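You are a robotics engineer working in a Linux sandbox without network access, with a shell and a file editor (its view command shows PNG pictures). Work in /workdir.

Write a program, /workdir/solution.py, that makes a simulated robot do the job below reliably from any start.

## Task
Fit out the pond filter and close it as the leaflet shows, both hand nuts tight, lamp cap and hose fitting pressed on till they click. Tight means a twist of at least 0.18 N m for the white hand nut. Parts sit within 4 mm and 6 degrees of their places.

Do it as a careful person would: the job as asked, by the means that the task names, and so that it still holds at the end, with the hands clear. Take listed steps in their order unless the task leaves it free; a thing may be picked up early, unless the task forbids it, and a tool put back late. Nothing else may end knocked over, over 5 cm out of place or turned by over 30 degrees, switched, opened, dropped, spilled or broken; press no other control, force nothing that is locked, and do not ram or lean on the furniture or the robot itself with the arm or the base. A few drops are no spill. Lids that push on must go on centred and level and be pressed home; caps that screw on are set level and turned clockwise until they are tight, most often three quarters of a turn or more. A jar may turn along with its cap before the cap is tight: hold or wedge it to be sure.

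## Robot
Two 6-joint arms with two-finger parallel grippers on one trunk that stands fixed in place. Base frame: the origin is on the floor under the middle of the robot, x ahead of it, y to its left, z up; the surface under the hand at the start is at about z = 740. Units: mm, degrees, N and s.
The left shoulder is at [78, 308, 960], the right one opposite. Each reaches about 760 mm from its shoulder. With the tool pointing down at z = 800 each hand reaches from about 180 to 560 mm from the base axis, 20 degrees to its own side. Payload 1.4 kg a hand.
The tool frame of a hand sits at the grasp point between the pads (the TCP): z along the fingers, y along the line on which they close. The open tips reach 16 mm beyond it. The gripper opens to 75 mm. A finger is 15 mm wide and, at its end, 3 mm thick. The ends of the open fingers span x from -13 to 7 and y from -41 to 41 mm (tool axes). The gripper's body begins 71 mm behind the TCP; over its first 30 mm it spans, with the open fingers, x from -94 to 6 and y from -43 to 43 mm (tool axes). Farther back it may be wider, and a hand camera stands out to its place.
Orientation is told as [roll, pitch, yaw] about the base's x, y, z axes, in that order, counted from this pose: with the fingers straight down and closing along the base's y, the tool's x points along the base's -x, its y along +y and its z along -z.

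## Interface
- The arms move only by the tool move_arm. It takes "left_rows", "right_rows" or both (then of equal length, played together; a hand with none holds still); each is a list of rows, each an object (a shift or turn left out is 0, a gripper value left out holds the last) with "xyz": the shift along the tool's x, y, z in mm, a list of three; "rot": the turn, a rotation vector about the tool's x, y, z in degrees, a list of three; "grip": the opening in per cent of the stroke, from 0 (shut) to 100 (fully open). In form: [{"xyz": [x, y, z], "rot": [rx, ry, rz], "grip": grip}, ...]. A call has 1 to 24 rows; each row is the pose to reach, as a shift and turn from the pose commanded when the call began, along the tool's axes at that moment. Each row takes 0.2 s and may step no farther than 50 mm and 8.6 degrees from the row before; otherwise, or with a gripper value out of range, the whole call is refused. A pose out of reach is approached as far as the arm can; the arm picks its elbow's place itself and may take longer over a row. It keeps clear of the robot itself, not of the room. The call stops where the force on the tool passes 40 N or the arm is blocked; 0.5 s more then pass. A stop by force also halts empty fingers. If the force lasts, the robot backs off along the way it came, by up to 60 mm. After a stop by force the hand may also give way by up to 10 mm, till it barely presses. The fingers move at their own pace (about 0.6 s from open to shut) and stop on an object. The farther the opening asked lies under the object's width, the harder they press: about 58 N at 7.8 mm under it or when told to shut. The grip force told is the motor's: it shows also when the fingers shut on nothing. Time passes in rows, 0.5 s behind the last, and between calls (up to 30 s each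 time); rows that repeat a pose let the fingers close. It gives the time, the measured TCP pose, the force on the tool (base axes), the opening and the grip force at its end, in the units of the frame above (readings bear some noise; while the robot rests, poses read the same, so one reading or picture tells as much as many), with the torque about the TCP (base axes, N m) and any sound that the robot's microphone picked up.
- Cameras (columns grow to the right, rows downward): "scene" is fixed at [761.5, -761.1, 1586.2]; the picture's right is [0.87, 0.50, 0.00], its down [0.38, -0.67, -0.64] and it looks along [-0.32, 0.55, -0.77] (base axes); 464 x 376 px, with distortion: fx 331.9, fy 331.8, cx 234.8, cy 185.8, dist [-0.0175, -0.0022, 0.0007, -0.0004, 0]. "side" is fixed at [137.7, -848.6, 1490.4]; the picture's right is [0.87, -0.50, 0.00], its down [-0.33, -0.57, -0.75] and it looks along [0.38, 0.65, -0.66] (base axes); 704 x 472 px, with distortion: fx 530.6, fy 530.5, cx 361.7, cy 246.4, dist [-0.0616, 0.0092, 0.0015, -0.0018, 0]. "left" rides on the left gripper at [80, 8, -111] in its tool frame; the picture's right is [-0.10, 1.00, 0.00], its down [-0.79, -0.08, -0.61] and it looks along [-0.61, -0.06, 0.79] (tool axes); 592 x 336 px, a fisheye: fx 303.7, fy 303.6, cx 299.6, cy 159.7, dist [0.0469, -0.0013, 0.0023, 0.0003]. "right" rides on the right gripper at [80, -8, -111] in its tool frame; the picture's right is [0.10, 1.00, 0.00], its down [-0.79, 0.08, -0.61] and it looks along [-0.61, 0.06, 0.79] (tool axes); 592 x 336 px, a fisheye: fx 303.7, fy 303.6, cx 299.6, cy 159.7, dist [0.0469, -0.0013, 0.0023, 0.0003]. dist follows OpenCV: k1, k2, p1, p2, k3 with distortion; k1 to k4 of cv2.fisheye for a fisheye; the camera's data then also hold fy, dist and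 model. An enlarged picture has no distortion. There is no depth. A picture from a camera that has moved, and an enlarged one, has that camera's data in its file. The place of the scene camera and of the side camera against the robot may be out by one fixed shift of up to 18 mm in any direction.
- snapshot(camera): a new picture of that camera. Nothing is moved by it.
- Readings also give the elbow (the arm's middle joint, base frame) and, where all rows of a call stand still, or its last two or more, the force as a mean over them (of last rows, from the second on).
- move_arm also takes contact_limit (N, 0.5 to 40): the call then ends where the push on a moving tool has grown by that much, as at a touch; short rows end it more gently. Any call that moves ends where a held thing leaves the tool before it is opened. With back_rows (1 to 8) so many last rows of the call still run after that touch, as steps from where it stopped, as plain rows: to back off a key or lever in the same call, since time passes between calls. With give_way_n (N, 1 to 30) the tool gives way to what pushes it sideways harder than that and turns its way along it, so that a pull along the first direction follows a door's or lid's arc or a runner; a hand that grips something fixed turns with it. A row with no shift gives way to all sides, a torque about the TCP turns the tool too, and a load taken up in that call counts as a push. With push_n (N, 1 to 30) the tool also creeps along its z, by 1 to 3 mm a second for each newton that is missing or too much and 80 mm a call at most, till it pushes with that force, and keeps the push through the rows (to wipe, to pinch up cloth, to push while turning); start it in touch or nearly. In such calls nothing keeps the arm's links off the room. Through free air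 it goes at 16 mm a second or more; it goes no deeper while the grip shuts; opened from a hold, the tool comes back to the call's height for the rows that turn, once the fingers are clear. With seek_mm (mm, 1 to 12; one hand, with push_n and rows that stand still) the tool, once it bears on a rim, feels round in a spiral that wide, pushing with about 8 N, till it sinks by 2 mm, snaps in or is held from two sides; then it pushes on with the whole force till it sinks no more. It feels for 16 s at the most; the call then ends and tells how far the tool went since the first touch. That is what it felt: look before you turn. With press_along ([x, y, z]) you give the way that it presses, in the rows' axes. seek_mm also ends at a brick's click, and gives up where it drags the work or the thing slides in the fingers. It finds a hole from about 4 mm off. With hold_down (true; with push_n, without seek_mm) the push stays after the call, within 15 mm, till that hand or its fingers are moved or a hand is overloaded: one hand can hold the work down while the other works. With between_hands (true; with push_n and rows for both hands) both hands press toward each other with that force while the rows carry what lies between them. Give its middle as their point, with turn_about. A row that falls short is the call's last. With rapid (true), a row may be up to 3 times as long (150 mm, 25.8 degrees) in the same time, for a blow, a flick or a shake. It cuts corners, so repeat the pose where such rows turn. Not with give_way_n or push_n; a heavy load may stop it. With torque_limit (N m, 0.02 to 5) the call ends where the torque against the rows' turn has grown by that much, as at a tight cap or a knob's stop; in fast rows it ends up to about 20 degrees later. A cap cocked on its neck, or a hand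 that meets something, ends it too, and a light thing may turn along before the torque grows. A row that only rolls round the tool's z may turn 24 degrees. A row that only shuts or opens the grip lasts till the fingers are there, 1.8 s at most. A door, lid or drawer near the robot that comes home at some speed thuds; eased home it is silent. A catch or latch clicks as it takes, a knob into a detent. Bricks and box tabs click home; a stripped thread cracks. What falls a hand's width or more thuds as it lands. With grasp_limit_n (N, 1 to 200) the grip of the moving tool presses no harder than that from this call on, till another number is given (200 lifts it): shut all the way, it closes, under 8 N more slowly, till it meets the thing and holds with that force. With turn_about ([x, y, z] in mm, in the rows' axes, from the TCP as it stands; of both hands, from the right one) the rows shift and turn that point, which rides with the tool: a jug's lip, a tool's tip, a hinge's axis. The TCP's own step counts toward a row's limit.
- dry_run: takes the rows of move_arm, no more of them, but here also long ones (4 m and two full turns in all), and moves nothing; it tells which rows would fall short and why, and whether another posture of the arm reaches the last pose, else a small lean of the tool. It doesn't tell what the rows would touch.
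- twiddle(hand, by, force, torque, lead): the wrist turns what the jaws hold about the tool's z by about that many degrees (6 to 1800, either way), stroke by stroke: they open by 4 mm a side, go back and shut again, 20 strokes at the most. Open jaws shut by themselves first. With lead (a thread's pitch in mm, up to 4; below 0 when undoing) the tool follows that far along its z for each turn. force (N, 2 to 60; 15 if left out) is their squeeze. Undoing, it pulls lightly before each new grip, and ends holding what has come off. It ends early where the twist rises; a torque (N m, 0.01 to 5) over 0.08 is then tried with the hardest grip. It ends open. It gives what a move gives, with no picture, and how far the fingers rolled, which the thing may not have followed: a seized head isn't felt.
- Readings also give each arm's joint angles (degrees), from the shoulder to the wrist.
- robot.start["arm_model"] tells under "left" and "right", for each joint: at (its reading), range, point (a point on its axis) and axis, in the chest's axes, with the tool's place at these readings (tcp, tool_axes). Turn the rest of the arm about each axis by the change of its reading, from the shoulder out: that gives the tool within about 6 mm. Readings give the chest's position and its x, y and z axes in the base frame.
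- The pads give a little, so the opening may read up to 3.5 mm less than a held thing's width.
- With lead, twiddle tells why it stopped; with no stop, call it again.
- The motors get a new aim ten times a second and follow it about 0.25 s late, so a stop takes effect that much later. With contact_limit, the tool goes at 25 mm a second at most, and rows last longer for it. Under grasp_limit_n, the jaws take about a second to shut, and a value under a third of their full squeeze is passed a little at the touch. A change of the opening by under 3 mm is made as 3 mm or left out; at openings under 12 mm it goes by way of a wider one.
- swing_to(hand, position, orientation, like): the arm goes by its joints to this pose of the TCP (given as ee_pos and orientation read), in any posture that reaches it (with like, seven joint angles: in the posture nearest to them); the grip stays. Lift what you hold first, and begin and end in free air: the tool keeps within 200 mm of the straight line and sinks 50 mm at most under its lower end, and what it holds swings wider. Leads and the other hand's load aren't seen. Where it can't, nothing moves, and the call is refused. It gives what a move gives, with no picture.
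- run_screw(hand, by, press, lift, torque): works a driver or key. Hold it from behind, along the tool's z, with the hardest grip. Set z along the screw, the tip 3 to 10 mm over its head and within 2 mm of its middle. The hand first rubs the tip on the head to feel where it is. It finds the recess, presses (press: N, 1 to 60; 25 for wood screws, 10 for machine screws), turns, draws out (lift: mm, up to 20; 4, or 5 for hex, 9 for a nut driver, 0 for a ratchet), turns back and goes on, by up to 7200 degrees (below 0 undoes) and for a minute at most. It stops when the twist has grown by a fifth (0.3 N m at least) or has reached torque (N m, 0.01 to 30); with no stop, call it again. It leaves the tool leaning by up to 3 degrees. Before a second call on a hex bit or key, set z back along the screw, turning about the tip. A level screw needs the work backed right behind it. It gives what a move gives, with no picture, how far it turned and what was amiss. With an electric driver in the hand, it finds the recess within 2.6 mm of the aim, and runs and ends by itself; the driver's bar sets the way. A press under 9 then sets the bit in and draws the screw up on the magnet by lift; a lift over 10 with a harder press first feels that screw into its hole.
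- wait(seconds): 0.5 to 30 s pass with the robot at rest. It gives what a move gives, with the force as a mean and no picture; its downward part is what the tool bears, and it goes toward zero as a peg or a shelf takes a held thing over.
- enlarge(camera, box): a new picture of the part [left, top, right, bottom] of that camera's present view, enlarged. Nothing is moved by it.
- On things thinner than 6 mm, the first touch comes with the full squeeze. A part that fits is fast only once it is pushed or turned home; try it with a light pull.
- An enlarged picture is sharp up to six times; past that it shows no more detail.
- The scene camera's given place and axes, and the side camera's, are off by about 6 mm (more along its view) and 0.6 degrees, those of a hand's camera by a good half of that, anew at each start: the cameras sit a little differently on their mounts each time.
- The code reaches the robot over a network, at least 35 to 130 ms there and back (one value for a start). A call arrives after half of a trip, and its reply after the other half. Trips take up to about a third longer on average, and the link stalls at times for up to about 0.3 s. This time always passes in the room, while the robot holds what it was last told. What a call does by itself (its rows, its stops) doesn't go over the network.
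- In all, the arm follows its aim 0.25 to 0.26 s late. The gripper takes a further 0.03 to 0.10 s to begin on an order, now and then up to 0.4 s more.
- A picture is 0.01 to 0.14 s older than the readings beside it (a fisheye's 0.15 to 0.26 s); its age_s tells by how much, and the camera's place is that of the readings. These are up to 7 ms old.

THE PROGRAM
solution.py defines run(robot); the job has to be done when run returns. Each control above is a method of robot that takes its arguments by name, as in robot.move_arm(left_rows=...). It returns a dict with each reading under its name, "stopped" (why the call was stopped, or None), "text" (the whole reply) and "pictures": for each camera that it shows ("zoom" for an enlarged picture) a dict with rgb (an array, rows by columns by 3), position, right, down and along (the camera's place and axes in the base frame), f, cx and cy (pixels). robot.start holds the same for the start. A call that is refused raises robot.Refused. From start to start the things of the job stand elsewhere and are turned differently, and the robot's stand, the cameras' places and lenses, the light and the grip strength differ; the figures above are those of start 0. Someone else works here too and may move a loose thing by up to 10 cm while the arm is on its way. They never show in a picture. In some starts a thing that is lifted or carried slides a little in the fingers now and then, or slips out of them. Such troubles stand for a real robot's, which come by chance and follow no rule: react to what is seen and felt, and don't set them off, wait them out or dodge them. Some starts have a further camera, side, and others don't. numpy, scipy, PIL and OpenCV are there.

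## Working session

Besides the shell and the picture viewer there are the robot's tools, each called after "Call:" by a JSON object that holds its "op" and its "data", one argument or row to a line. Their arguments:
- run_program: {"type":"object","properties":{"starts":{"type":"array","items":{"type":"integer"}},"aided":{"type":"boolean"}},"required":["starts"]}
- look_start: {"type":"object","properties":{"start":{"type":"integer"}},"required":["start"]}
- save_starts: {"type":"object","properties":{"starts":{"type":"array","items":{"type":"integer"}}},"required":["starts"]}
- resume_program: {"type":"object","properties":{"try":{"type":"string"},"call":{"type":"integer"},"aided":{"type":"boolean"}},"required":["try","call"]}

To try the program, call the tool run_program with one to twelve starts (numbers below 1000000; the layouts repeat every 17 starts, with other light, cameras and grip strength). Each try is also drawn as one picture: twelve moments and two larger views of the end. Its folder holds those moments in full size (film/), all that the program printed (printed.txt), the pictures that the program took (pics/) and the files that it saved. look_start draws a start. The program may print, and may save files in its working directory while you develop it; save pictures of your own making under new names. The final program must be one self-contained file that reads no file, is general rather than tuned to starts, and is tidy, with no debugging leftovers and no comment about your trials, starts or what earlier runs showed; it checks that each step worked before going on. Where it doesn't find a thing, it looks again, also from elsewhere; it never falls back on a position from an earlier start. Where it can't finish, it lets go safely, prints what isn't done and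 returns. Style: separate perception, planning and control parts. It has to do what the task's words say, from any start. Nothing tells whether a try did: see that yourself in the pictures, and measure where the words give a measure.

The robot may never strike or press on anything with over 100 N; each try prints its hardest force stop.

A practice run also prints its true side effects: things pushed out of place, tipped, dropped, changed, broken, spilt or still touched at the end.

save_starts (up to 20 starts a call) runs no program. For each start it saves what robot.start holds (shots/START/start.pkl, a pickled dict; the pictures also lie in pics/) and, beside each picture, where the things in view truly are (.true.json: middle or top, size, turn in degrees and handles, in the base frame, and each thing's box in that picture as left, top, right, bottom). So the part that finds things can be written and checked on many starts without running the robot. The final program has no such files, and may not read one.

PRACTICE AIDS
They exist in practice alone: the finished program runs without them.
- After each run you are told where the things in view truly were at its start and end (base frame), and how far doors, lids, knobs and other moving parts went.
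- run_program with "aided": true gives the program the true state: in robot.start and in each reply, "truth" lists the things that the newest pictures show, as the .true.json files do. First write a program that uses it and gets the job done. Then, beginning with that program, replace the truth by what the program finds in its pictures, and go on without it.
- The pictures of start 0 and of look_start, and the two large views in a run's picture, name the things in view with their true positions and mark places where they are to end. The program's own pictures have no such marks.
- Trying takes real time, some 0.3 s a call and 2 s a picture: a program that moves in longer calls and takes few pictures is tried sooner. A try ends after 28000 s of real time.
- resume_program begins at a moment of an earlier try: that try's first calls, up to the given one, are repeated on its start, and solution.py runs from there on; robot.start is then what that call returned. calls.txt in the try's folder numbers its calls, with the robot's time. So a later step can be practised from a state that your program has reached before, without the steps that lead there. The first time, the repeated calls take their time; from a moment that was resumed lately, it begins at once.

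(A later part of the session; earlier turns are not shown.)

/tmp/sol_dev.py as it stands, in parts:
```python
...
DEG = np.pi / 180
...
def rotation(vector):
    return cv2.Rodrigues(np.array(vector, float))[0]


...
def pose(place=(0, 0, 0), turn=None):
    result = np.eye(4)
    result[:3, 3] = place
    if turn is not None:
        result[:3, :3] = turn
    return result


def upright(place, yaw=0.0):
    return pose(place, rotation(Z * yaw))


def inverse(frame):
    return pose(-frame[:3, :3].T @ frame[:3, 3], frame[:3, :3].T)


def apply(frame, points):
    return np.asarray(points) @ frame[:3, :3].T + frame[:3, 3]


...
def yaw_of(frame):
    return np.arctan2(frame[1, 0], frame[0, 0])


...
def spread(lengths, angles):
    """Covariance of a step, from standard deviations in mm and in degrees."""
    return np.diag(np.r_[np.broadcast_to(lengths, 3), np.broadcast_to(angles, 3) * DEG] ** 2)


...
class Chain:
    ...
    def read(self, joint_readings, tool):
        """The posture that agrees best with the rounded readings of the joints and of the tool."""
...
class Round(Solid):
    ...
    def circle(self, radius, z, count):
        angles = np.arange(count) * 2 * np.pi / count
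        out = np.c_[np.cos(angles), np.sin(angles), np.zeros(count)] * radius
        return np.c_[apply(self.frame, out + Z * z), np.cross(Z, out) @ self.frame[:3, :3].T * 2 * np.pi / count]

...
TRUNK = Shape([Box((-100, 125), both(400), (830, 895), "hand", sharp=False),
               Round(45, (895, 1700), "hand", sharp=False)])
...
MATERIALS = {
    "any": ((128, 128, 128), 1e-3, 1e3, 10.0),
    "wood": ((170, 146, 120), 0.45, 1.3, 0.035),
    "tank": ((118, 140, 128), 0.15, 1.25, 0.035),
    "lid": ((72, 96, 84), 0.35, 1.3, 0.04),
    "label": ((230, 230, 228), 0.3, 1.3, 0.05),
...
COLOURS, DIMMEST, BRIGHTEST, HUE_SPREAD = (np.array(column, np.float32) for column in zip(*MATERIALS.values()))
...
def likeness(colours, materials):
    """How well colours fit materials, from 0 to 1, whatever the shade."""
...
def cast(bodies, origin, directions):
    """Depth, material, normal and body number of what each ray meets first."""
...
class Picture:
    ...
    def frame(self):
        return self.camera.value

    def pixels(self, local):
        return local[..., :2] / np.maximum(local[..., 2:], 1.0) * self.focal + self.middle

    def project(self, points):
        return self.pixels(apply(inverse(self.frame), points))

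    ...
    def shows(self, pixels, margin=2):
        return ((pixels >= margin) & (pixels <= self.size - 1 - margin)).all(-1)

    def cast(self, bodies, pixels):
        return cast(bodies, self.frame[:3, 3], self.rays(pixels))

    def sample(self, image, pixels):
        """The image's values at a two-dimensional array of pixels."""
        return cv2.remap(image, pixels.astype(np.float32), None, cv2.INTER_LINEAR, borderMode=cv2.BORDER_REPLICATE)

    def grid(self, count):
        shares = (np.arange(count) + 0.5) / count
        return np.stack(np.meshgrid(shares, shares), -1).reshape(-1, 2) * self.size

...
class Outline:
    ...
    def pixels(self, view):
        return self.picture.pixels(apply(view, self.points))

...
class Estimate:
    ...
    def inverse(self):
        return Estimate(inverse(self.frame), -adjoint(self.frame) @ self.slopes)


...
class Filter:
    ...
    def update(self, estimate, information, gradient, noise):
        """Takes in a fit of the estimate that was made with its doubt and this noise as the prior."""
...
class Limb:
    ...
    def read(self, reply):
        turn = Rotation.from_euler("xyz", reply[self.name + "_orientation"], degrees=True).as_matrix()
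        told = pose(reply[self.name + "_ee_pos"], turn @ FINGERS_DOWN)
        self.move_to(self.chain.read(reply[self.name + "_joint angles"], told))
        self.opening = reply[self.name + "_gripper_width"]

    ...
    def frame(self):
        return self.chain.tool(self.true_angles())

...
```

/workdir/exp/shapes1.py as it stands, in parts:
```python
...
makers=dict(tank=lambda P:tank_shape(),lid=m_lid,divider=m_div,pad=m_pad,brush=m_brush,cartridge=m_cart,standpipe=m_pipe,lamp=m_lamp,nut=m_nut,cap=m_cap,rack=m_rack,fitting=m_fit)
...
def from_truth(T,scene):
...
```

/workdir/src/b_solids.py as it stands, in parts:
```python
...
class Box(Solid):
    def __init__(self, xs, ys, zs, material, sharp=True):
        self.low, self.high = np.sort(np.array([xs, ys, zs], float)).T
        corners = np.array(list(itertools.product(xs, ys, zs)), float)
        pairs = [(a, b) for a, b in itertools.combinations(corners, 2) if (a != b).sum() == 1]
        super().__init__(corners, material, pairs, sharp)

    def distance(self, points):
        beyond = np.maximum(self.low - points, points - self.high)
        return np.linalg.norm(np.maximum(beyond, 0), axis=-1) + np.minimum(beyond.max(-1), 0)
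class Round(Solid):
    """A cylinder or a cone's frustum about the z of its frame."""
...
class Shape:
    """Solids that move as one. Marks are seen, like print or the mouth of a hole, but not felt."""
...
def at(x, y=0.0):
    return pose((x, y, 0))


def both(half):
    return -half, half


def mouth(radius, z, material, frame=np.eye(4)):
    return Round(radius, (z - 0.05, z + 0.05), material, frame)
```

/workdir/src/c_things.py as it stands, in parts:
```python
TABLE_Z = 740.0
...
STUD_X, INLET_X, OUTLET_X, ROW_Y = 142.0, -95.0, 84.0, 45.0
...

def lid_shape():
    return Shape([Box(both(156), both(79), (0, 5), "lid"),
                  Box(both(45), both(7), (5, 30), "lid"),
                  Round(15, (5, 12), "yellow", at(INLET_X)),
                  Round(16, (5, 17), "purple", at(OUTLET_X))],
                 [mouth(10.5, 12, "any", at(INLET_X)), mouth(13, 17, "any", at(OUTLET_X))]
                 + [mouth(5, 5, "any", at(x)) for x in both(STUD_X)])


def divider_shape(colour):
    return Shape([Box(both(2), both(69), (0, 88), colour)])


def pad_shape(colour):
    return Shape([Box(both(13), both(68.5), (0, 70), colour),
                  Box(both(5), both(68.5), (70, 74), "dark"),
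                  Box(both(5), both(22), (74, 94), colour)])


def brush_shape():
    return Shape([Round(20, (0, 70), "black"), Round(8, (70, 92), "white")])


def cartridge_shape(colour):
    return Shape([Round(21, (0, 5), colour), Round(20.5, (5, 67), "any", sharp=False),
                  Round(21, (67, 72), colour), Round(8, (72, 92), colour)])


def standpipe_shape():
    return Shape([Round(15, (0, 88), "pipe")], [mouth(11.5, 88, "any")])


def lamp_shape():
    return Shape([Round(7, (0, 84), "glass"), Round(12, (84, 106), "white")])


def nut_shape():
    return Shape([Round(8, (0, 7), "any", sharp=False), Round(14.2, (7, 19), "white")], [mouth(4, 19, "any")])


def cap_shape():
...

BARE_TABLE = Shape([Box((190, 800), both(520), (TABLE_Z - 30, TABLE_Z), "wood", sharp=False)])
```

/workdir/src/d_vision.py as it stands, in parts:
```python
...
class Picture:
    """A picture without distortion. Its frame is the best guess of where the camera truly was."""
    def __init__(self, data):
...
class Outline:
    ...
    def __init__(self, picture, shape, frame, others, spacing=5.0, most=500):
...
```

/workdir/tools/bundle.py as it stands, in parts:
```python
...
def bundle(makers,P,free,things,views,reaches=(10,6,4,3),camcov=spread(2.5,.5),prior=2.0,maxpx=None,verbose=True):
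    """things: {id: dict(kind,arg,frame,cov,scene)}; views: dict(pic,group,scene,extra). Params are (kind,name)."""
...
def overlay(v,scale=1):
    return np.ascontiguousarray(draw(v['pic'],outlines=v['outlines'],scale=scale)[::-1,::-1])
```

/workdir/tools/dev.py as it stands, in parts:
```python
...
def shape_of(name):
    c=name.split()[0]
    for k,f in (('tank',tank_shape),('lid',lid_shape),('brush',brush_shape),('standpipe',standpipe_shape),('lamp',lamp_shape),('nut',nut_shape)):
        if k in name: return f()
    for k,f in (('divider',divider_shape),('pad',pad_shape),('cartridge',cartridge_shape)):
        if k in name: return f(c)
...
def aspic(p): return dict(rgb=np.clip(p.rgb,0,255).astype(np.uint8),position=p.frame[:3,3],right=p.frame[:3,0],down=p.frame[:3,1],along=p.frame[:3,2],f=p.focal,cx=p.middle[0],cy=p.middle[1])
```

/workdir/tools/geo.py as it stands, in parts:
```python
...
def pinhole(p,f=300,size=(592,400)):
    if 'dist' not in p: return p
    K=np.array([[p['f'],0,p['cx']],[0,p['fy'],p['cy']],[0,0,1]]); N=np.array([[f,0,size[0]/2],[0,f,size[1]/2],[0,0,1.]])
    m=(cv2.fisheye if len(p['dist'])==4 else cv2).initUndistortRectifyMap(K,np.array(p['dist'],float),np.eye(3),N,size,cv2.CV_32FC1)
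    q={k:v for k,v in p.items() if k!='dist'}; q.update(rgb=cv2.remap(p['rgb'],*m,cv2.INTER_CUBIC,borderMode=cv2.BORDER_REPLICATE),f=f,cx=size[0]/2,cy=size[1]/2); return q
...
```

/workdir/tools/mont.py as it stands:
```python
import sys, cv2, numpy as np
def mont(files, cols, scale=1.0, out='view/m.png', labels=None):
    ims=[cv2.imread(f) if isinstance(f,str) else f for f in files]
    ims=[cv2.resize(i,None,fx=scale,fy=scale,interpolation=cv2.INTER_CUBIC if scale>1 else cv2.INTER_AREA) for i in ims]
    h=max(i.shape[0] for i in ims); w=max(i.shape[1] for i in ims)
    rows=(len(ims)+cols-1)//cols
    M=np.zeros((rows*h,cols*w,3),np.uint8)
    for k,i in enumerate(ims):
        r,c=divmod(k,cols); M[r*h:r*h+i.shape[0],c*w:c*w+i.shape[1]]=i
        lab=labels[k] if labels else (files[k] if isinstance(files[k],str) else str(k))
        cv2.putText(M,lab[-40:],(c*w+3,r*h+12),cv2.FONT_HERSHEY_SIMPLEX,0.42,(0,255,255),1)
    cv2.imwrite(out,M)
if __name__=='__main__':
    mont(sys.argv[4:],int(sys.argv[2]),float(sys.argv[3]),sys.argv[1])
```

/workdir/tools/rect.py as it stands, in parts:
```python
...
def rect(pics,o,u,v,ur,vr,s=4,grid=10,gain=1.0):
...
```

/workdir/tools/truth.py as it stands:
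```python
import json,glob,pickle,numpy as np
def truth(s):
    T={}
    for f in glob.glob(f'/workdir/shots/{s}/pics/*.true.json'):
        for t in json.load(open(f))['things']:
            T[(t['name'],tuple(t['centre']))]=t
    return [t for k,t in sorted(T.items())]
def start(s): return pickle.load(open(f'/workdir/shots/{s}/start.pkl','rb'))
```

View /workdir/view/m.png

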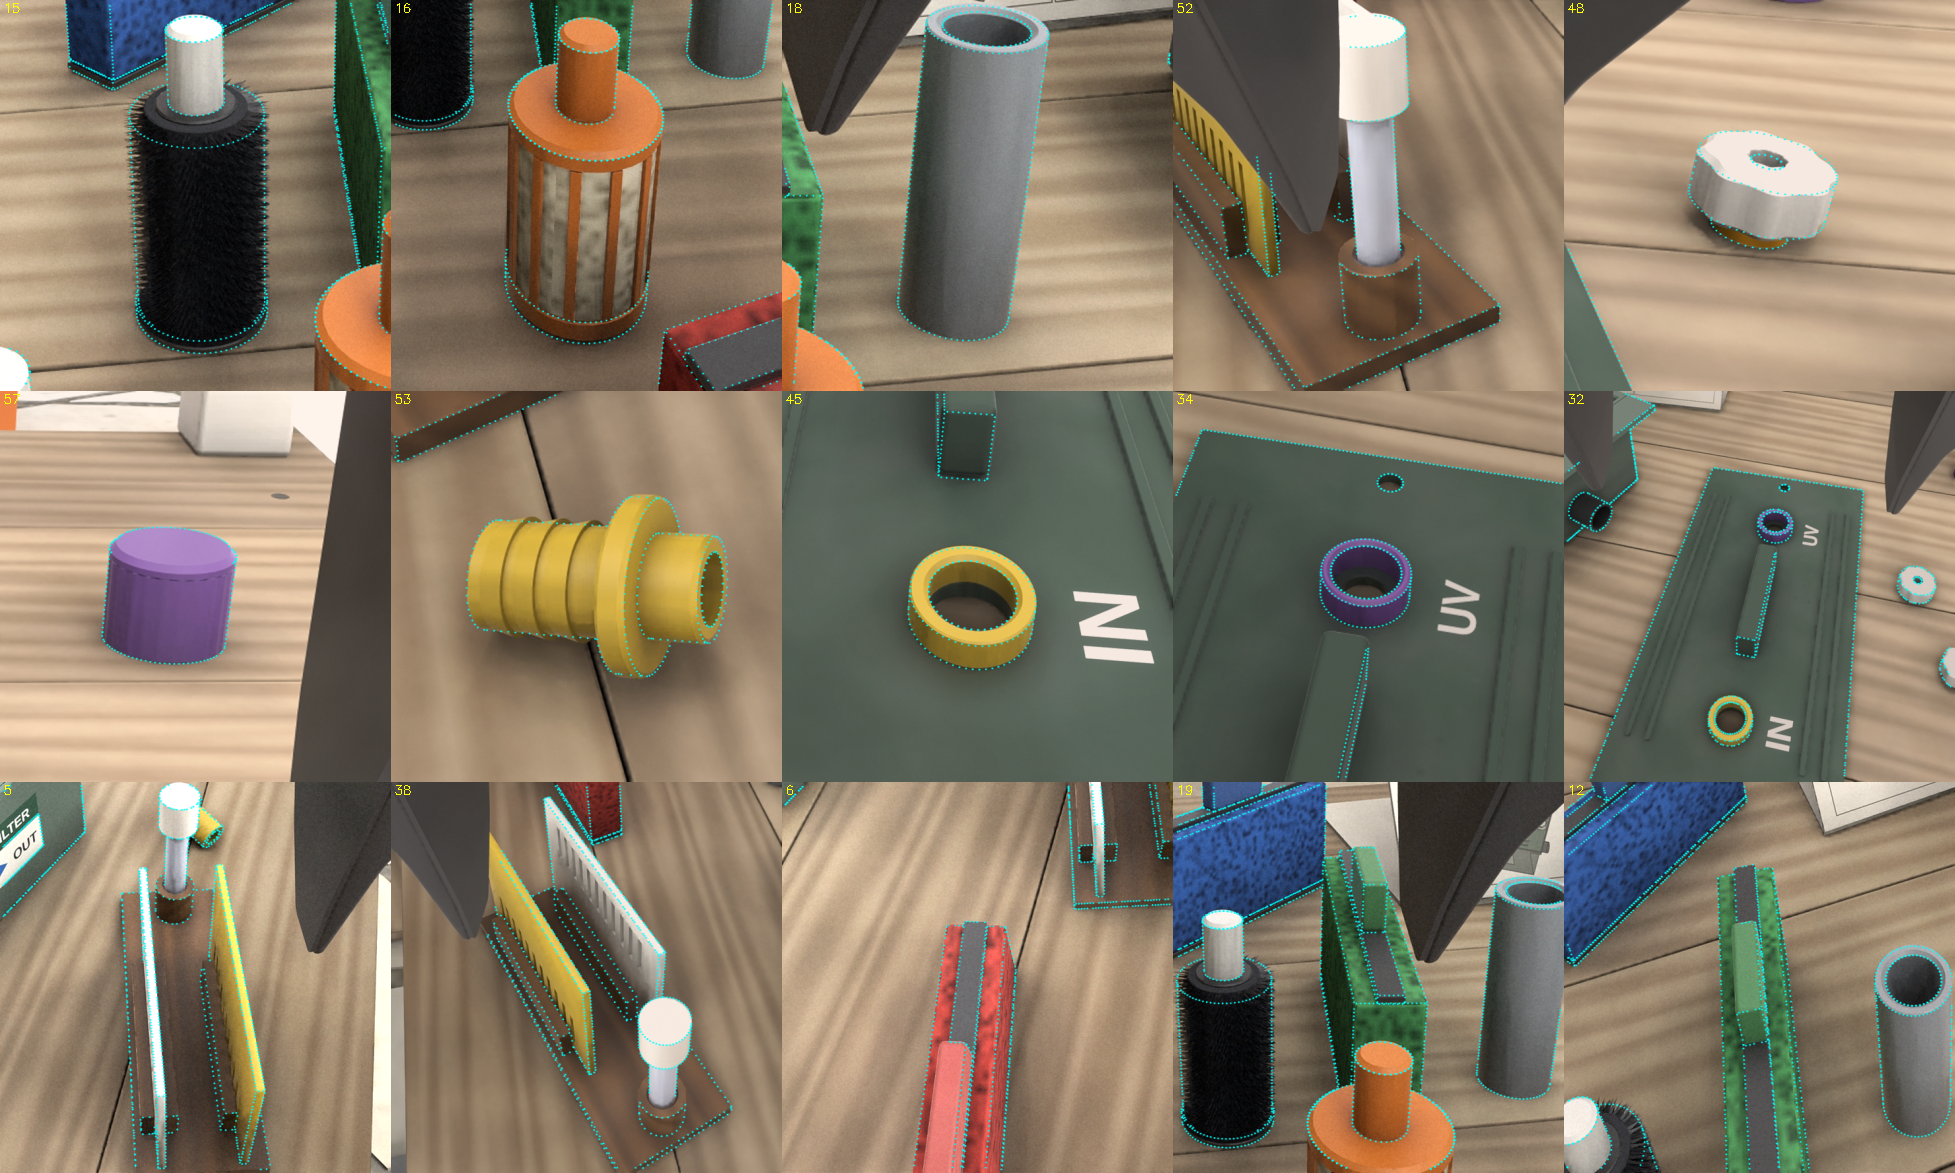

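```bash
cd /workdir; cat > /tmp/a.py <<'E'
import sys; sys.path[:0]=['/workdir/tools']
from dev import *
from truth import start,truth
from geo import pinhole
from rect import rect
S=pickle.load(open('view/survey.pkl','rb'))
st=start(0)
a=pinhole(st['pictures']['side'],530,(704,472)); b=pinhole(st['pictures']['scene'],332,(464,376))
L=upright((675,-43,740),3.4*DEG); R=L[:3,:3]
i1=rect([a],apply(L,(0,-205,0)),R@X,Z,(-60,260),(-20,380),1.6,grid=20); i2=rect([b],apply(L,(0,-205,0)),R@X,Z,(-60,260),(-20,380),1.6,grid=20)
up=R@np.array([np.sin(20*DEG),0,np.cos(20*DEG)])
i3=rect([S[0][3][0],S[0][9][0]],L[:3,3],-R@Y,up,(-240,240),(-20,380),1.6,grid=20)
mont([i1,i2,i3],3,labels=['']*3)
E
python /tmp/a.py
```

```text
(no output)
```

View /workdir/view/m.png

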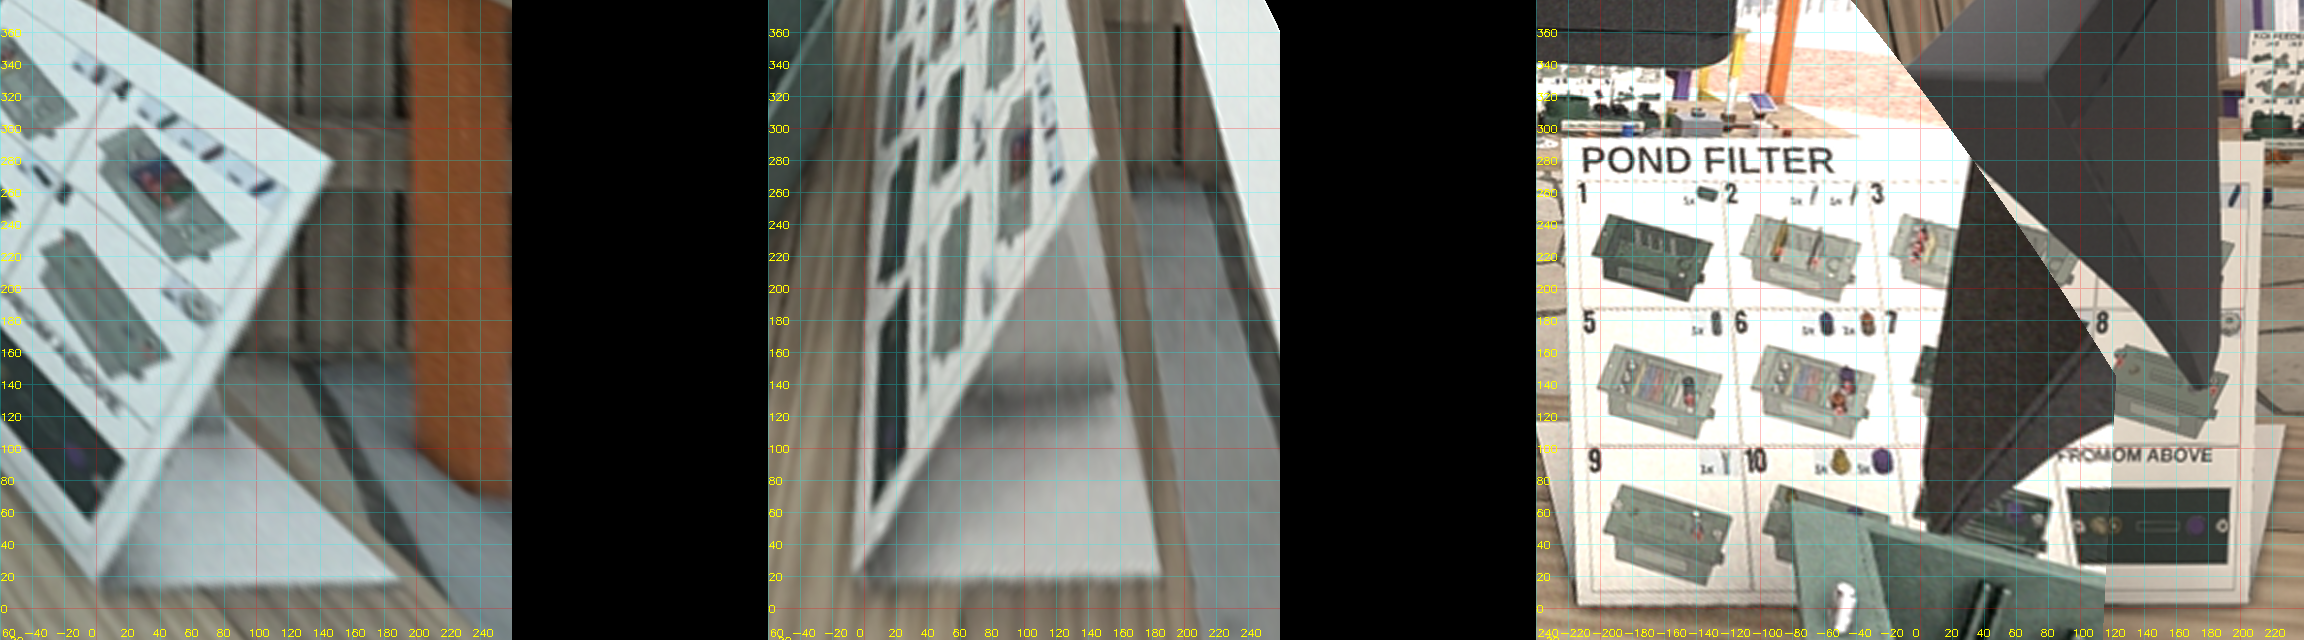

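```bash
cd /workdir; python - <<'E'
import re
s=open('src/c_things.py').read()
head=s[:s.index('def lid_shape')]
new='''def lid_shape():
    return Shape([Box(both(156), both(79), (0, 5), "lid"),
                  Box(both(45), both(7.3), (5, 28.5), "lid"),
                  Round(15, (5, 12.2), "yellow", at(INLET_X)),
                  Round(16, (5, 16), "purple", at(OUTLET_X))],
                 [mouth(10.5, 12.2, at(INLET_X)), mouth(12.5, 16, at(OUTLET_X))]
                 + [mouth(5, 5, at(x)) for x in both(STUD_X)])


def divider_shape(colour, slits):
    return Shape([Box(both(2), both(68.8), (0, 87.8), colour)],
                 [Box(both(2.1), both(52), slits, "any", sharp=False)])


def pad_shape(colour):
    return Shape([Box(both(12.7), both(68), (0, 3.5), "dark"),
                  Box(both(12.8), both(67.8), (3.5, 68.4), colour),
                  Box(both(4.8), both(68.2), (68.4, 72), "dark"),
                  Box(both(4.7), both(19.6), (72, 93), colour + " tab")])


def brush_shape():
    return Shape([Round(18.6, (0, 66), "black"), Round(13, (66, 69.3), "dark", sharp=False),
                  Round(7.55, (69.3, 90.7), "white")])


def cartridge_shape(colour):
    return Shape([Round(21, (0, 8.3), colour), Round(20.7, (8.3, 62), "any", sharp=False),
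                  Round(21, (62, 67), colour), Round(8, (67, 90.6), colour)])


def standpipe_shape():
    return Shape([Round(14.9, (0, 87.3), "pipe")], [mouth(10.8, 87.3)])


def lamp_shape():
    return Shape([Round(7, (0, 81.6), "glass"), Round(12, (81.6, 105), "white")])


def nut_shape():
    return Shape([Round(8.4, (0, 6.6), "any"), Round(14.5, (6.6, 18.1), "white")], [mouth(3.4, 18.1)])


def cap_shape():
    return Shape([Round(19.9, (0, 30), "purple"), Round((19.9, 17.9), (30, 32), "purple")])


def fitting_shape():
    return Shape([Round(9.8, (0, 12), "yellow"), Round(16.7, (12, 18), "yellow"), Round(10.7, (18, 47.8), "yellow")],
                 [mouth(6.9, 0), mouth(6.9, 47.8)])


def rack_shape():
    rails = [Box((x + 2.7 * side, x + 10 * side), both(49.8), (7.7, 29.7), "rack") for x in both(22) for side in (-1, 1)]
    return Shape([Box(both(36), (-128, 72), (0, 7.7), "rack"), Round(12.8, (7.7, 33.4), "rack", at(0, -110))] + rails)


'''
open('src/c_things.py','w').write(head+new+'''BARE_TABLE = Shape([Box((190, 800), both(520), (TABLE_Z - 30, TABLE_Z), "wood", sharp=False)])
''')
s=open('src/b_solids.py').read()
s=s.replace('''def mouth(radius, z, material, frame=np.eye(4)):
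    return Round(radius, (z - 0.05, z + 0.05), material, frame)''','''def mouth(radius, z, frame=np.eye(4)):
    return Round(radius, (z - 0.05, z + 0.05), "any", frame)''')
s=s.replace('''    def __init__(self, xs, ys, zs, material, sharp=True):
        self.low, self.high = np.sort(np.array([xs, ys, zs], float)).T
        corners = np.array(list(itertools.product(xs, ys, zs)), float)
        pairs = [(a, b) for a, b in itertools.combinations(corners, 2) if (a != b).sum() == 1]
        super().__init__(corners, material, pairs, sharp)

    def distance(self, points):
''','''    def __init__(self, xs, ys, zs, material, frame=np.eye(4), sharp=True):
        self.low, self.high = np.sort(np.array([xs, ys, zs], float)).T
        self.frame = frame
        corners = np.array(list(itertools.product(xs, ys, zs)), float)
        pairs = [apply(frame, pair) for pair in itertools.combinations(corners, 2) if (pair[0] != pair[1]).sum() == 1]
        super().__init__(apply(frame, corners), material, pairs, sharp)

    def distance(self, points):
        points = apply(inverse(self.frame), points)
''')
open('src/b_solids.py','w').write(s)
s=open('src/d_vision.py').read()
s=s.replace('''    "rack":''','''    "red tab": ((220, 100, 94), 0.3, 1.4, 0.1),
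    "green tab": ((104, 166, 110), 0.3, 1.4, 0.1),
    "blue tab": ((96, 136, 206), 0.3, 1.4, 0.1),
    "rack":''')
open('src/d_vision.py','w').write(s)
s=open('tools/dev.py').read()
s=s.replace("    for k,f in (('divider',divider_shape),","    if 'divider' in name: return divider_shape(c,(6,42) if c=='yellow' else (44,80))\n    for k,f in (")
open('tools/dev.py','w').write(s)
E
cat > exp/t10.py <<'E'
import sys; sys.path[:0]=['/workdir/tools']
from bundle import *
from truth import truth
exec(open('exp/shapes1.py').read())
makers.update(lid=lambda P:lid_shape(),divider=lambda P,c:shape_of(c+' divider'),pad=lambda P,c:pad_shape(c),brush=lambda P:brush_shape(),cartridge=lambda P,c:cartridge_shape(c),standpipe=lambda P:standpipe_shape(),lamp=lambda P:lamp_shape(),nut=lambda P:nut_shape(),rack=lambda P:rack_shape())
def m_leaf(P):
    F=pose((P['x0'],0,3),rotation(Y*P['a']*DEG))
    return Shape([Box((0,P['d']),both(P['w']),(0,3),'label'),Box((0,3),both(P['w']),(0,P['h']),'label',F)],[Box((-.1,0),both(P['w']-10),(10,P['h']-8),'any',F,sharp=False)])
makers.update(leaflet=m_leaf,table=lambda P:Shape([Box((0,P['d']),both(P['w']),(-P['t'],0),'wood')]))
P=dict(leaflet=dict(x0=0,a=30,d=188,w=208,h=298),table=dict(d=712,w=610,t=30))
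S=pickle.load(open('view/survey.pkl','rb'))
room={0:((180,-50),(675,-43,3)),1:((180,0),(678,10,3)),2:((180,50),(680,55,-5)),4:((180,50),(690,35,-1)),5:((135,50),(636,78,-1.5)),7:((135,0),(590,-60,-2.5))}
out={}
for s in room:
    views=[dict(pic=Picture(p),group=i,scene=s,extra=[(h,f),(TRUNK,np.eye(4))]) for i,(p,h,f) in enumerate(S[s])]
    things=from_truth(truth(s),s); t,l=room[s]
    things[s,'table',0]=dict(kind='table',scene=s,frame=upright((*t,740)),cov=spread((8,8,.1),(.02,.02,.5)))
    things[s,'leaflet',0]=dict(kind='leaflet',scene=s,frame=upright((*l[:2],740),l[2]*DEG),cov=spread((8,8,.1),(.02,.02,1.5)))
    Q={k:dict(v) for k,v in P.items()}
    bundle(makers,Q,[(a,b) for a in Q for b in Q[a]],things,views,reaches=(12,8,4,3),verbose=False,prior=4)
    print(s,{k:{a:round(b,1) for a,b in v.items()} for k,v in Q.items()},[(things[s,k,0]['frame'][:2,3].round(),round(yaw_of(things[s,k,0]['frame'])/DEG,1)) for k in('table','leaflet')])
    out[s]=([(t['kind'],t['shape'],t['frame']) for t in things.values()],[(aspic(v['pic']),v['extra']) for v in views])
    if s==5: mont([overlay(v) for v in views],5,0.66,labels=['']*10)
pickle.dump(out,open('view/survey2.pkl','wb'))
E
time python exp/t10.py | sed 's/np.float64//g'
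```

```text
0 {'leaflet': {'x0': (-3.0), 'a': (27.7), 'd': (188.0), 'w': (208.7), 'h': (298.0)}, 'table': {'d': (710.2), 'w': (609.4), 't': (30.0)}} [(array([173., -49.]), (-0.1)), (array([679., -40.]), (4.2))]
1 {'leaflet': {'x0': (-3.2), 'a': (30.0), 'd': (188.0), 'w': (208.0), 'h': (298.0)}, 'table': {'d': (713.0), 'w': (609.2), 't': (30.0)}} [(array([184.,   1.]), (-0.0)), (array([685.,  10.]), (3.4))]
2 {'leaflet': {'x0': (0.3), 'a': (29.2), 'd': (188.0), 'w': (208.4), 'h': (300.4)}, 'table': {'d': (711.8), 'w': (608.1), 't': (30.0)}} [(array([179.,  49.]), (0.3)), (array([677.,  54.]), (-4.2))]
4 {'leaflet': {'x0': (-3.5), 'a': (28.6), 'd': (188.0), 'w': (207.1), 'h': (301.2)}, 'table': {'d': (712.3), 'w': (609.0), 't': (30.0)}} [(array([181.,  48.]), (0.3)), (array([695.,  34.]), (-0.8))]
5 {'leaflet': {'x0': (-2.9), 'a': (30.0), 'd': (187.9), 'w': (211.1), 'h': (303.4)}, 'table': {'d': (709.6), 'w': (608.8), 't': (30.0)}} [(array([125.,  54.]), (-0.4)), (array([635.,  78.]), (-1.1))]
7 {'leaflet': {'x0': (-2.3), 'a': (29.8), 'd': (188.2), 'w': (209.7), 'h': (301.6)}, 'table': {'d': (711.8), 'w': (609.6), 't': (30.0)}} [(array([134.,   0.]), (0.1)), (array([592., -60.]), (-1.9))]
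real	0m12.838s
user	0m13.132s
sys	0m0.267s
```

View /workdir/view/m.png

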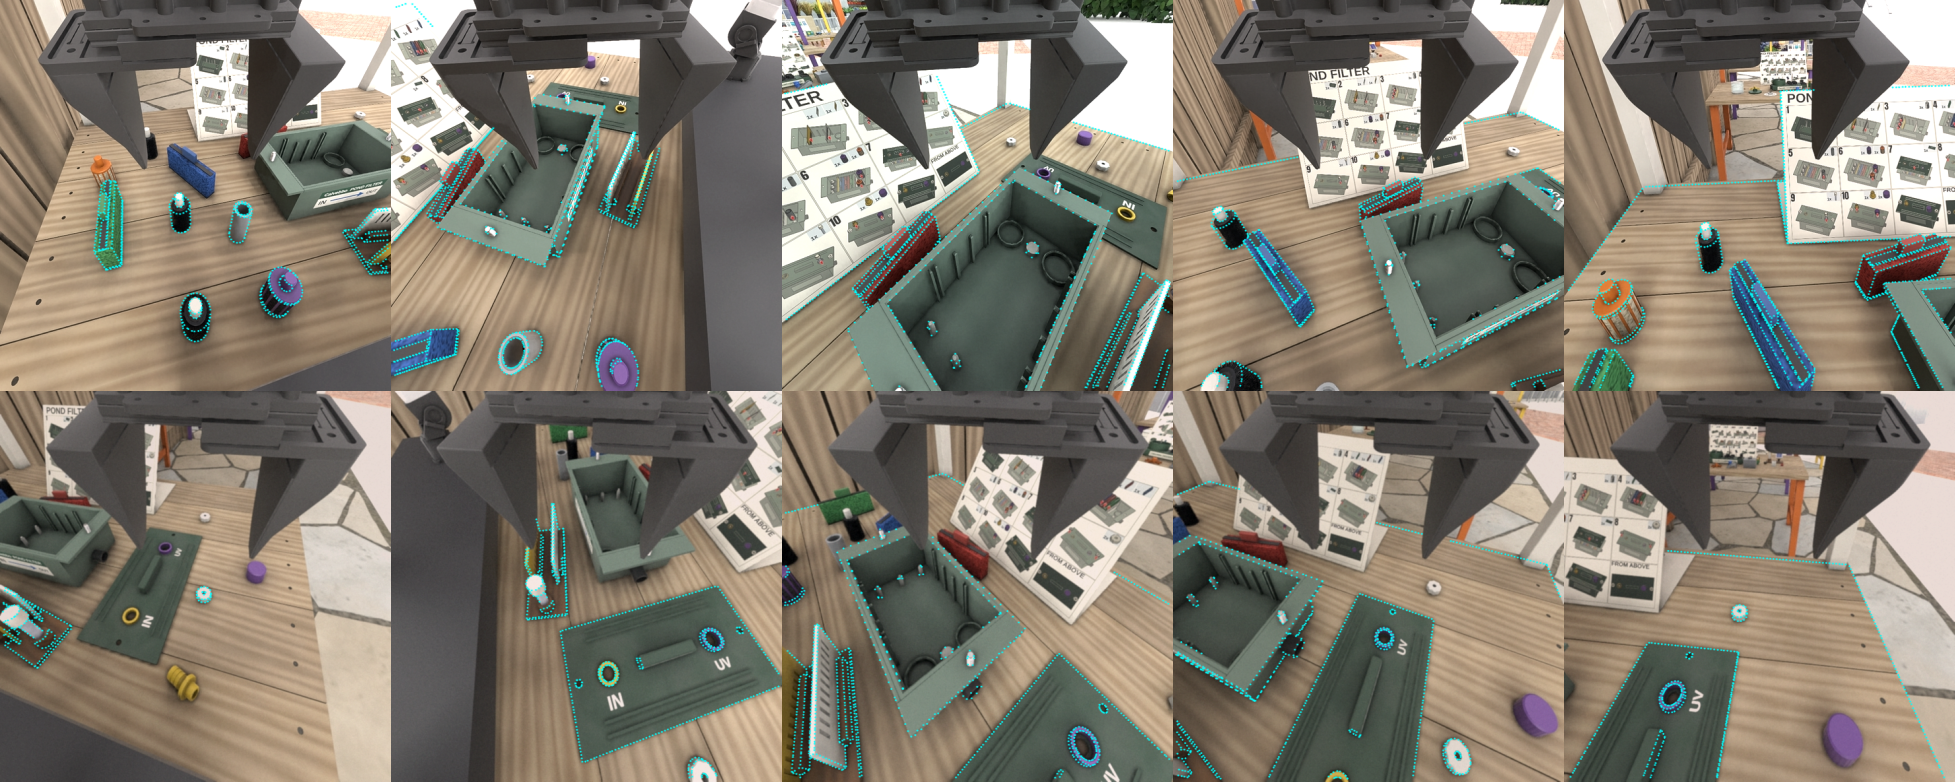

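```bash
cd /workdir; cat > /tmp/a.py <<'E'
import sys; sys.path[:0]=['/workdir/tools']
from dev import *
from rect import rect
S=pickle.load(open('view/survey2.pkl','rb'))
for s in (0,1,2,5):
    B,V=S[s]; T=[f for k,_,f in B if k=='table'][0]; edge=T[1,3]+609; sc=[]
    for d in range(0,200,5):
        ims=[rect([V[i][0]],(0,edge+d,0),X,Z,(550,900),(700,830),.5,grid=1000).astype(float).sum(2) for i in (0,4)]
        m=(ims[0]>30)&(ims[1]>30); a,b=[(i-cv2.blur(i,(15,15)))[cv2.erode(m.astype(np.uint8),np.ones((9,9)))>0] for i in ims]
        sc.append(np.corrcoef(a,b)[0,1] if len(a)>200 else 0)
    print(s,edge.round(),5*np.argmax(sc),np.max(sc).round(2))
# colours
D=collections.defaultdict(list)
for s in S:
    B,V=S[s]
    for d,extra in V:
        p=Picture(d); bodies=[(b,f) for _,b,f in B]+extra
        g=p.grid(148); dep,mat,nor,own=p.cast(bodies,g); M=mat.reshape(148,148).astype(np.uint8)
        ok=((cv2.erode(M,np.ones((3,3)))==M)&(cv2.dilate(M,np.ones((3,3)))==M)).ravel()
        c=p.sample(p.rgb,g[None])[0]
        for i in np.unique(mat[ok]): D[i].append(np.c_[c,nor[:,2]][ok&(mat==i)])
for i,n in enumerate(MATERIALS):
    if i not in D or i==0: continue
    a=np.vstack(D[i]); c=a[:,:3]; up=a[:,3]>.7; ch=np.median(c/c.sum(1,keepdims=True).clip(1),0); lv=c@ch/(ch@ch); top=np.median(lv[up]) if up.sum()>20 else np.percentile(lv,80)
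    st=np.linalg.norm(c-lv[:,None]*ch,axis=1)/np.linalg.norm(c,axis=1).clip(1)
    print('%-10s'%n,len(a),up.sum(),(ch*top).round(),'lev',np.percentile(lv/top,[3,10,50,90,97]),'stray',np.percentile(st,[50,80,95]).round(3),'like %.2f'%likeness(c,i).mean(),COLOURS[i])
E
python /tmp/a.py
```

```text
0 560.0 110 0.86
1 610.0 110 0.77
2 658.0 175 0.47
5 663.0 100 0.23
wood       383438 383437 [163. 140. 116.] lev [0.59 0.75 1.   1.2  1.3 ] stray [0.01 0.01 0.03] like 0.92 [170. 146. 120.]
tank       97229 55798 [ 92. 103.  94.] lev [0.32 0.48 0.88 1.44 1.57] stray [0.01 0.02 0.04] like 0.77 [118. 140. 128.]
lid        59221 58169 [77. 88. 78.] lev [0.67 0.79 1.   1.22 1.33] stray [0.01 0.02 0.03] like 0.40 [72. 96. 84.]
label      1471 815 [195. 184. 171.] lev [0.59 0.82 1.04 1.33 1.37] stray [0.01 0.02 0.07] like 0.61 [230. 230. 228.]
steel      53 19 [258. 253. 253.] lev [0.34 0.52 0.87 1.   1.  ] stray [0.01 0.01 0.04] like 0.91 [220. 220. 222.]
grey       110 106 [158. 157. 152.] lev [0.55 0.75 1.   1.1  1.12] stray [0.01 0.01 0.02] like 0.94 [170. 172. 170.]
pipe       1165 23 [161. 160. 158.] lev [0.33 0.41 0.68 0.87 0.94] stray [0.01 0.02 0.05] like 0.51 [140. 145. 152.]
white      2654 1511 [251. 241. 232.] lev [0.31 0.54 0.91 1.06 1.06] stray [0.01 0.03 0.04] like 0.77 [238. 236. 232.]
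glass      219 0 [181. 178. 186.] lev [0.69 0.74 0.89 1.05 1.1 ] stray [0.01 0.01 0.02] like 0.67 [210. 215. 240.]
black      2768 384 [31. 31. 33.] lev [0.07 0.14 0.34 1.03 1.55] stray [0.07 0.15 0.3 ] like 0.87 [30. 30. 32.]
dark       677 677 [83. 81. 81.] lev [0.72 0.82 1.   1.14 1.2 ] stray [0.01 0.01 0.02] like 0.95 [66. 66. 68.]
hand       283299 36460 [102.  98.  96.] lev [0.37 0.5  0.77 1.36 2.51] stray [0.02 0.03 0.1 ] like 0.61 [80. 80. 84.]
yellow     1561 202 [259. 213.  85.] lev [0.41 0.48 0.66 0.97 1.02] stray [0.02 0.04 0.07] like 0.73 [222. 186.  60.]
orange     997 745 [222. 126.  66.] lev [0.61 0.71 0.96 1.16 1.2 ] stray [0.03 0.06 0.09] like 0.70 [222. 126.  56.]
purple     605 444 [115.  85. 143.] lev [0.58 0.69 0.95 1.14 1.26] stray [0.02 0.03 0.05] like 0.74 [140.  92. 180.]
red        3566 704 [172.  63.  56.] lev [0.31 0.38 0.67 1.01 1.16] stray [0.03 0.06 0.1 ] like 0.85 [180.  60.  54.]
green      1984 396 [ 71. 125.  76.] lev [0.24 0.48 0.78 1.08 1.25] stray [0.02 0.04 0.11] like 0.66 [ 64. 136.  70.]
blue       1897 282 [ 56.  87. 147.] lev [0.51 0.59 0.82 1.06 1.17] stray [0.02 0.04 0.07] like 0.81 [ 56.  96. 176.]
red tab    522 271 [200. 100.  91.] lev [0.46 0.5  0.8  1.08 1.12] stray [0.04 0.06 0.08] like 0.85 [220. 100.  94.]
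green tab  206 110 [108. 159. 109.] lev [0.53 0.58 0.89 1.05 1.15] stray [0.02 0.03 0.05] like 0.90 [104. 166. 110.]
blue tab   133 77 [ 92. 120. 175.] lev [0.59 0.65 0.88 1.07 1.11] stray [0.03 0.05 0.07] like 0.86 [ 96. 136. 206.]
rack       10575 8740 [85. 66. 53.] lev [0.44 0.6  0.95 1.39 1.52] stray [0.03 0.05 0.09] like 0.45 [104.  74.  52.]
```

```bash
cd /workdir; df -h /workdir | tail -1; du -sh runs; cat > /tmp/a.py <<'E'
import sys; sys.path[:0]=['/workdir/tools']
from dev import *
S=pickle.load(open('view/survey2.pkl','rb'))
ims=[]
for s,i in((0,0),(0,1),(0,6),(0,5)):
    d,extra=S[s][1][i]; p=Picture(d); im=np.clip(d['rgb'][:,:,::-1]*1.6,0,255).astype(np.uint8).copy()
    for x,z,c in((125,895,(0,0,255)),(125,830,(0,255,0)),(125,740,(255,255,0))):
        P=np.c_[np.full(81,x),np.linspace(-400,400,81),np.full(81,z)]; l=apply(inverse(p.frame),P)
        for u in p.pixels(l[l[:,2]>20]): cv2.circle(im,tuple(u.astype(int).clip(-999,999).tolist()),2,c,-1)
    ims.append(im); print(p.frame[:3,3])
mont(ims,4,.8,labels=['']*4)
from truth import truth
for s in range(17):
    T=truth(s); d={t['name']:t for t in T}
    try:
        y,w,l=[np.array(d[k]['centre'][:2]) for k in('yellow divider','white divider','ultraviolet lamp')]; R=rotation(Z*d['yellow divider']['yaw']*DEG)[:2,:2]
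        print(s,(y-(y+w)/2)@R,(l-(y+w)/2)@R,d['yellow divider']['yaw'],len(T),end=' | ')
    except KeyError as e: print(s,e)
E
python /tmp/a.py
```

```text
/dev/vda        252G  2.7G   79G   4% /
864M	runs
[ 170.84  408.04 1128.41]
[ 270.5   228.88 1122.82]
[ 273.66 -235.75 1136.57]
[ 170.34 -404.34 1137.42]
0 [-21.98  -0.08] [  -1.2  -109.95] 17.0 16 | 1 [-21.71   0.12] [  -1.48 -109.86] 15.0 16 | 2 [-22.19   0.14] [  -1.89 -110.23] -14.0 16 | 3 [-21.87   0.21] [  -1.43 -109.92] -10.0 16 | 4 [-22.01   0.12] [  -2.07 -110.55] -1.0 16 | 5 [-22.28   0.02] [  -0.81 -109.98] -9.0 16 | 6 [-21.78  -0.33] [  -1.1  -109.59] 31.0 16 | 7 [-22.2   0.3] [  -2.6  -110.14] -7.0 16 | 8 [-21.73   0.01] [   0.08 -110.23] -23.0 16 | 9 [-22.14   0.19] [  -2.48 -110.36] -6.0 16 | 10 [-22.02  -0.15] [  -2.23 -110.27] -3.0 16 | 11 [-22.05  -0.35] [  -1.74 -109.56] 3.0 16 | 12 [-21.98  -0.08] [  -0.24 -110.25] 17.0 16 | 13 [-22.   0.] [  -1. -110.] 0.0 16 | 14 [-22.27   0.4 ] [  -1.73 -109.81] -8.0 16 | 15 [-22.05  -0.04] [  -1.34 -109.86] -4.0 16 | 16 [-22.28   0.02] [  -0.81 -109.98] -9.0 16 | 
```

View /workdir/view/m.png

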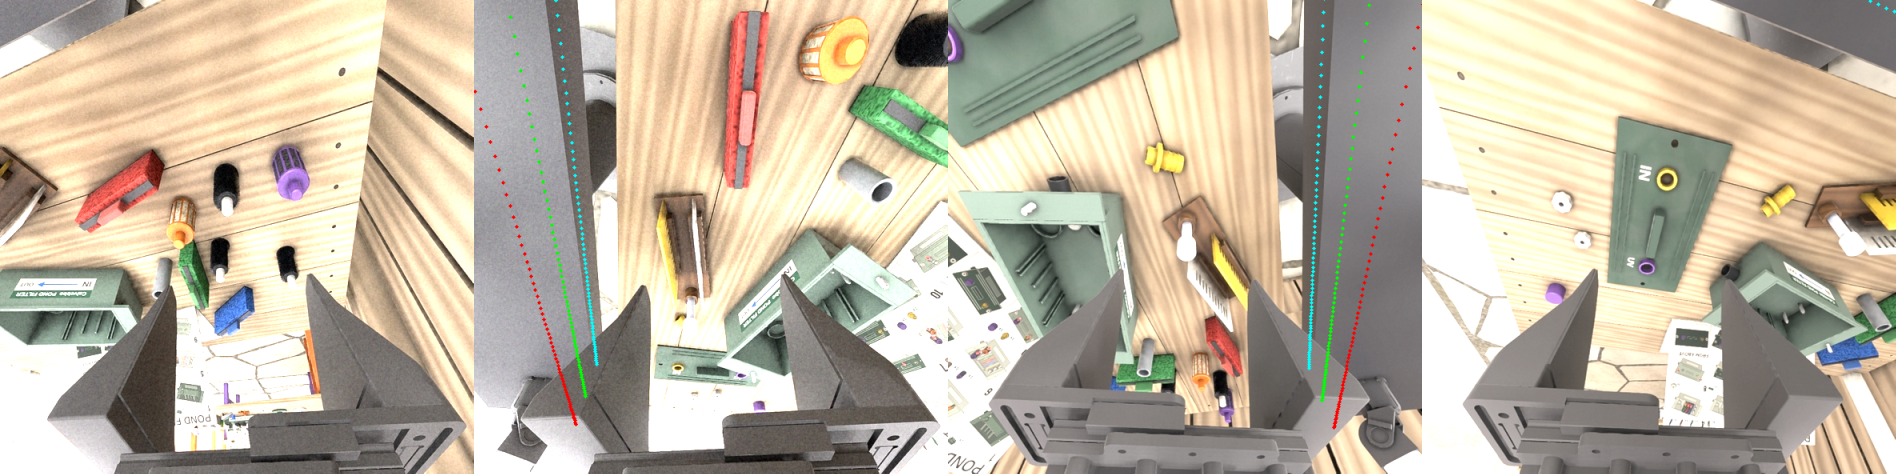

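```bash
cd /workdir; cat > /tmp/a.py <<'E'
import sys; sys.path[:0]=['/workdir/tools']
from dev import *
from rect import rect
S=pickle.load(open('view/survey2.pkl','rb'))
for s in (0,2,5):
  for i,y in((0,280),(1,200),(6,-200),(5,-280)):
    d,extra=S[s][1][i]; p=Picture(d); xs=np.arange(40,200,.5)
    P=np.stack([np.c_[xs,0*xs+y+k,0*xs+740] for k in range(-40,40,4)]); u=p.project(P); g=p.sample(p.rgb,u).sum(2); g=np.median(np.abs(np.diff(cv2.blur(g,(3,1)),axis=1))*p.shows(u)[:,1:],axis=0)
    pk=[k for k in range(1,len(g)-1) if g[k]>4 and g[k]==g[max(0,k-6):k+6].max()]
    print(s,i,p.frame[:3,3],xs[pk],g[pk])
E
python /tmp/a.py
```

```text
0 0 [ 170.84  408.04 1128.41] [162.  171.5 178.5 184.  197. ] [27.43  4.16 22.96  5.5   7.87]
0 1 [ 270.5   228.88 1122.82] [115.  145.  150.5 161.  180.  185.  196.5] [40.66 65.22  5.5   4.45 29.76  7.86 10.33]
0 6 [ 273.66 -235.75 1136.57] [115.  144.5 180.  196.5] [24.21 62.38 15.34  7.14]
0 5 [ 170.34 -404.34 1137.42] [160.5 179.  191.  198.5] [34.73 24.79  4.21  6.8 ]
2 0 [ 162.64  405.2  1133.39] [180.  185.5 196.5] [26.52  5.81  9.38]
2 1 [ 262.96  240.3  1128.06] [119.5 146.5 180.5 192.5 198.5] [27.02 45.48 18.    6.28  6.44]
2 6 [ 282.85 -241.41 1139.91] [112.5 144.  180.5 192.5 198.5] [28.28 70.85  9.41  5.56  8.08]
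2 5 [ 173.85 -405.51 1139.8 ] [158.5 179.  187.  194.5] [37.04 25.42  5.35  6.18]
5 0 [ 167.5   404.38 1136.21] [160.5 174.  198. ] [33.08  6.46  7.  ]
5 1 [ 275.03  240.14 1134.16] [115.  145.  161.  169.  175.  193.5] [45.51 47.79  5.58  6.31  5.24  6.81]
5 6 [ 283.61 -240.47 1135.85] [112.  144.  149.5 154.  165.5 171.  176.  193.5 198.5] [20.52 21.61  4.35  8.16  4.46  4.42  4.36  5.36  4.96]
5 5 [ 171.83 -403.47 1134.03] [157.5 166.5 174.  182.  196. ] [21.24  6.66  4.04  4.28  6.82]
```

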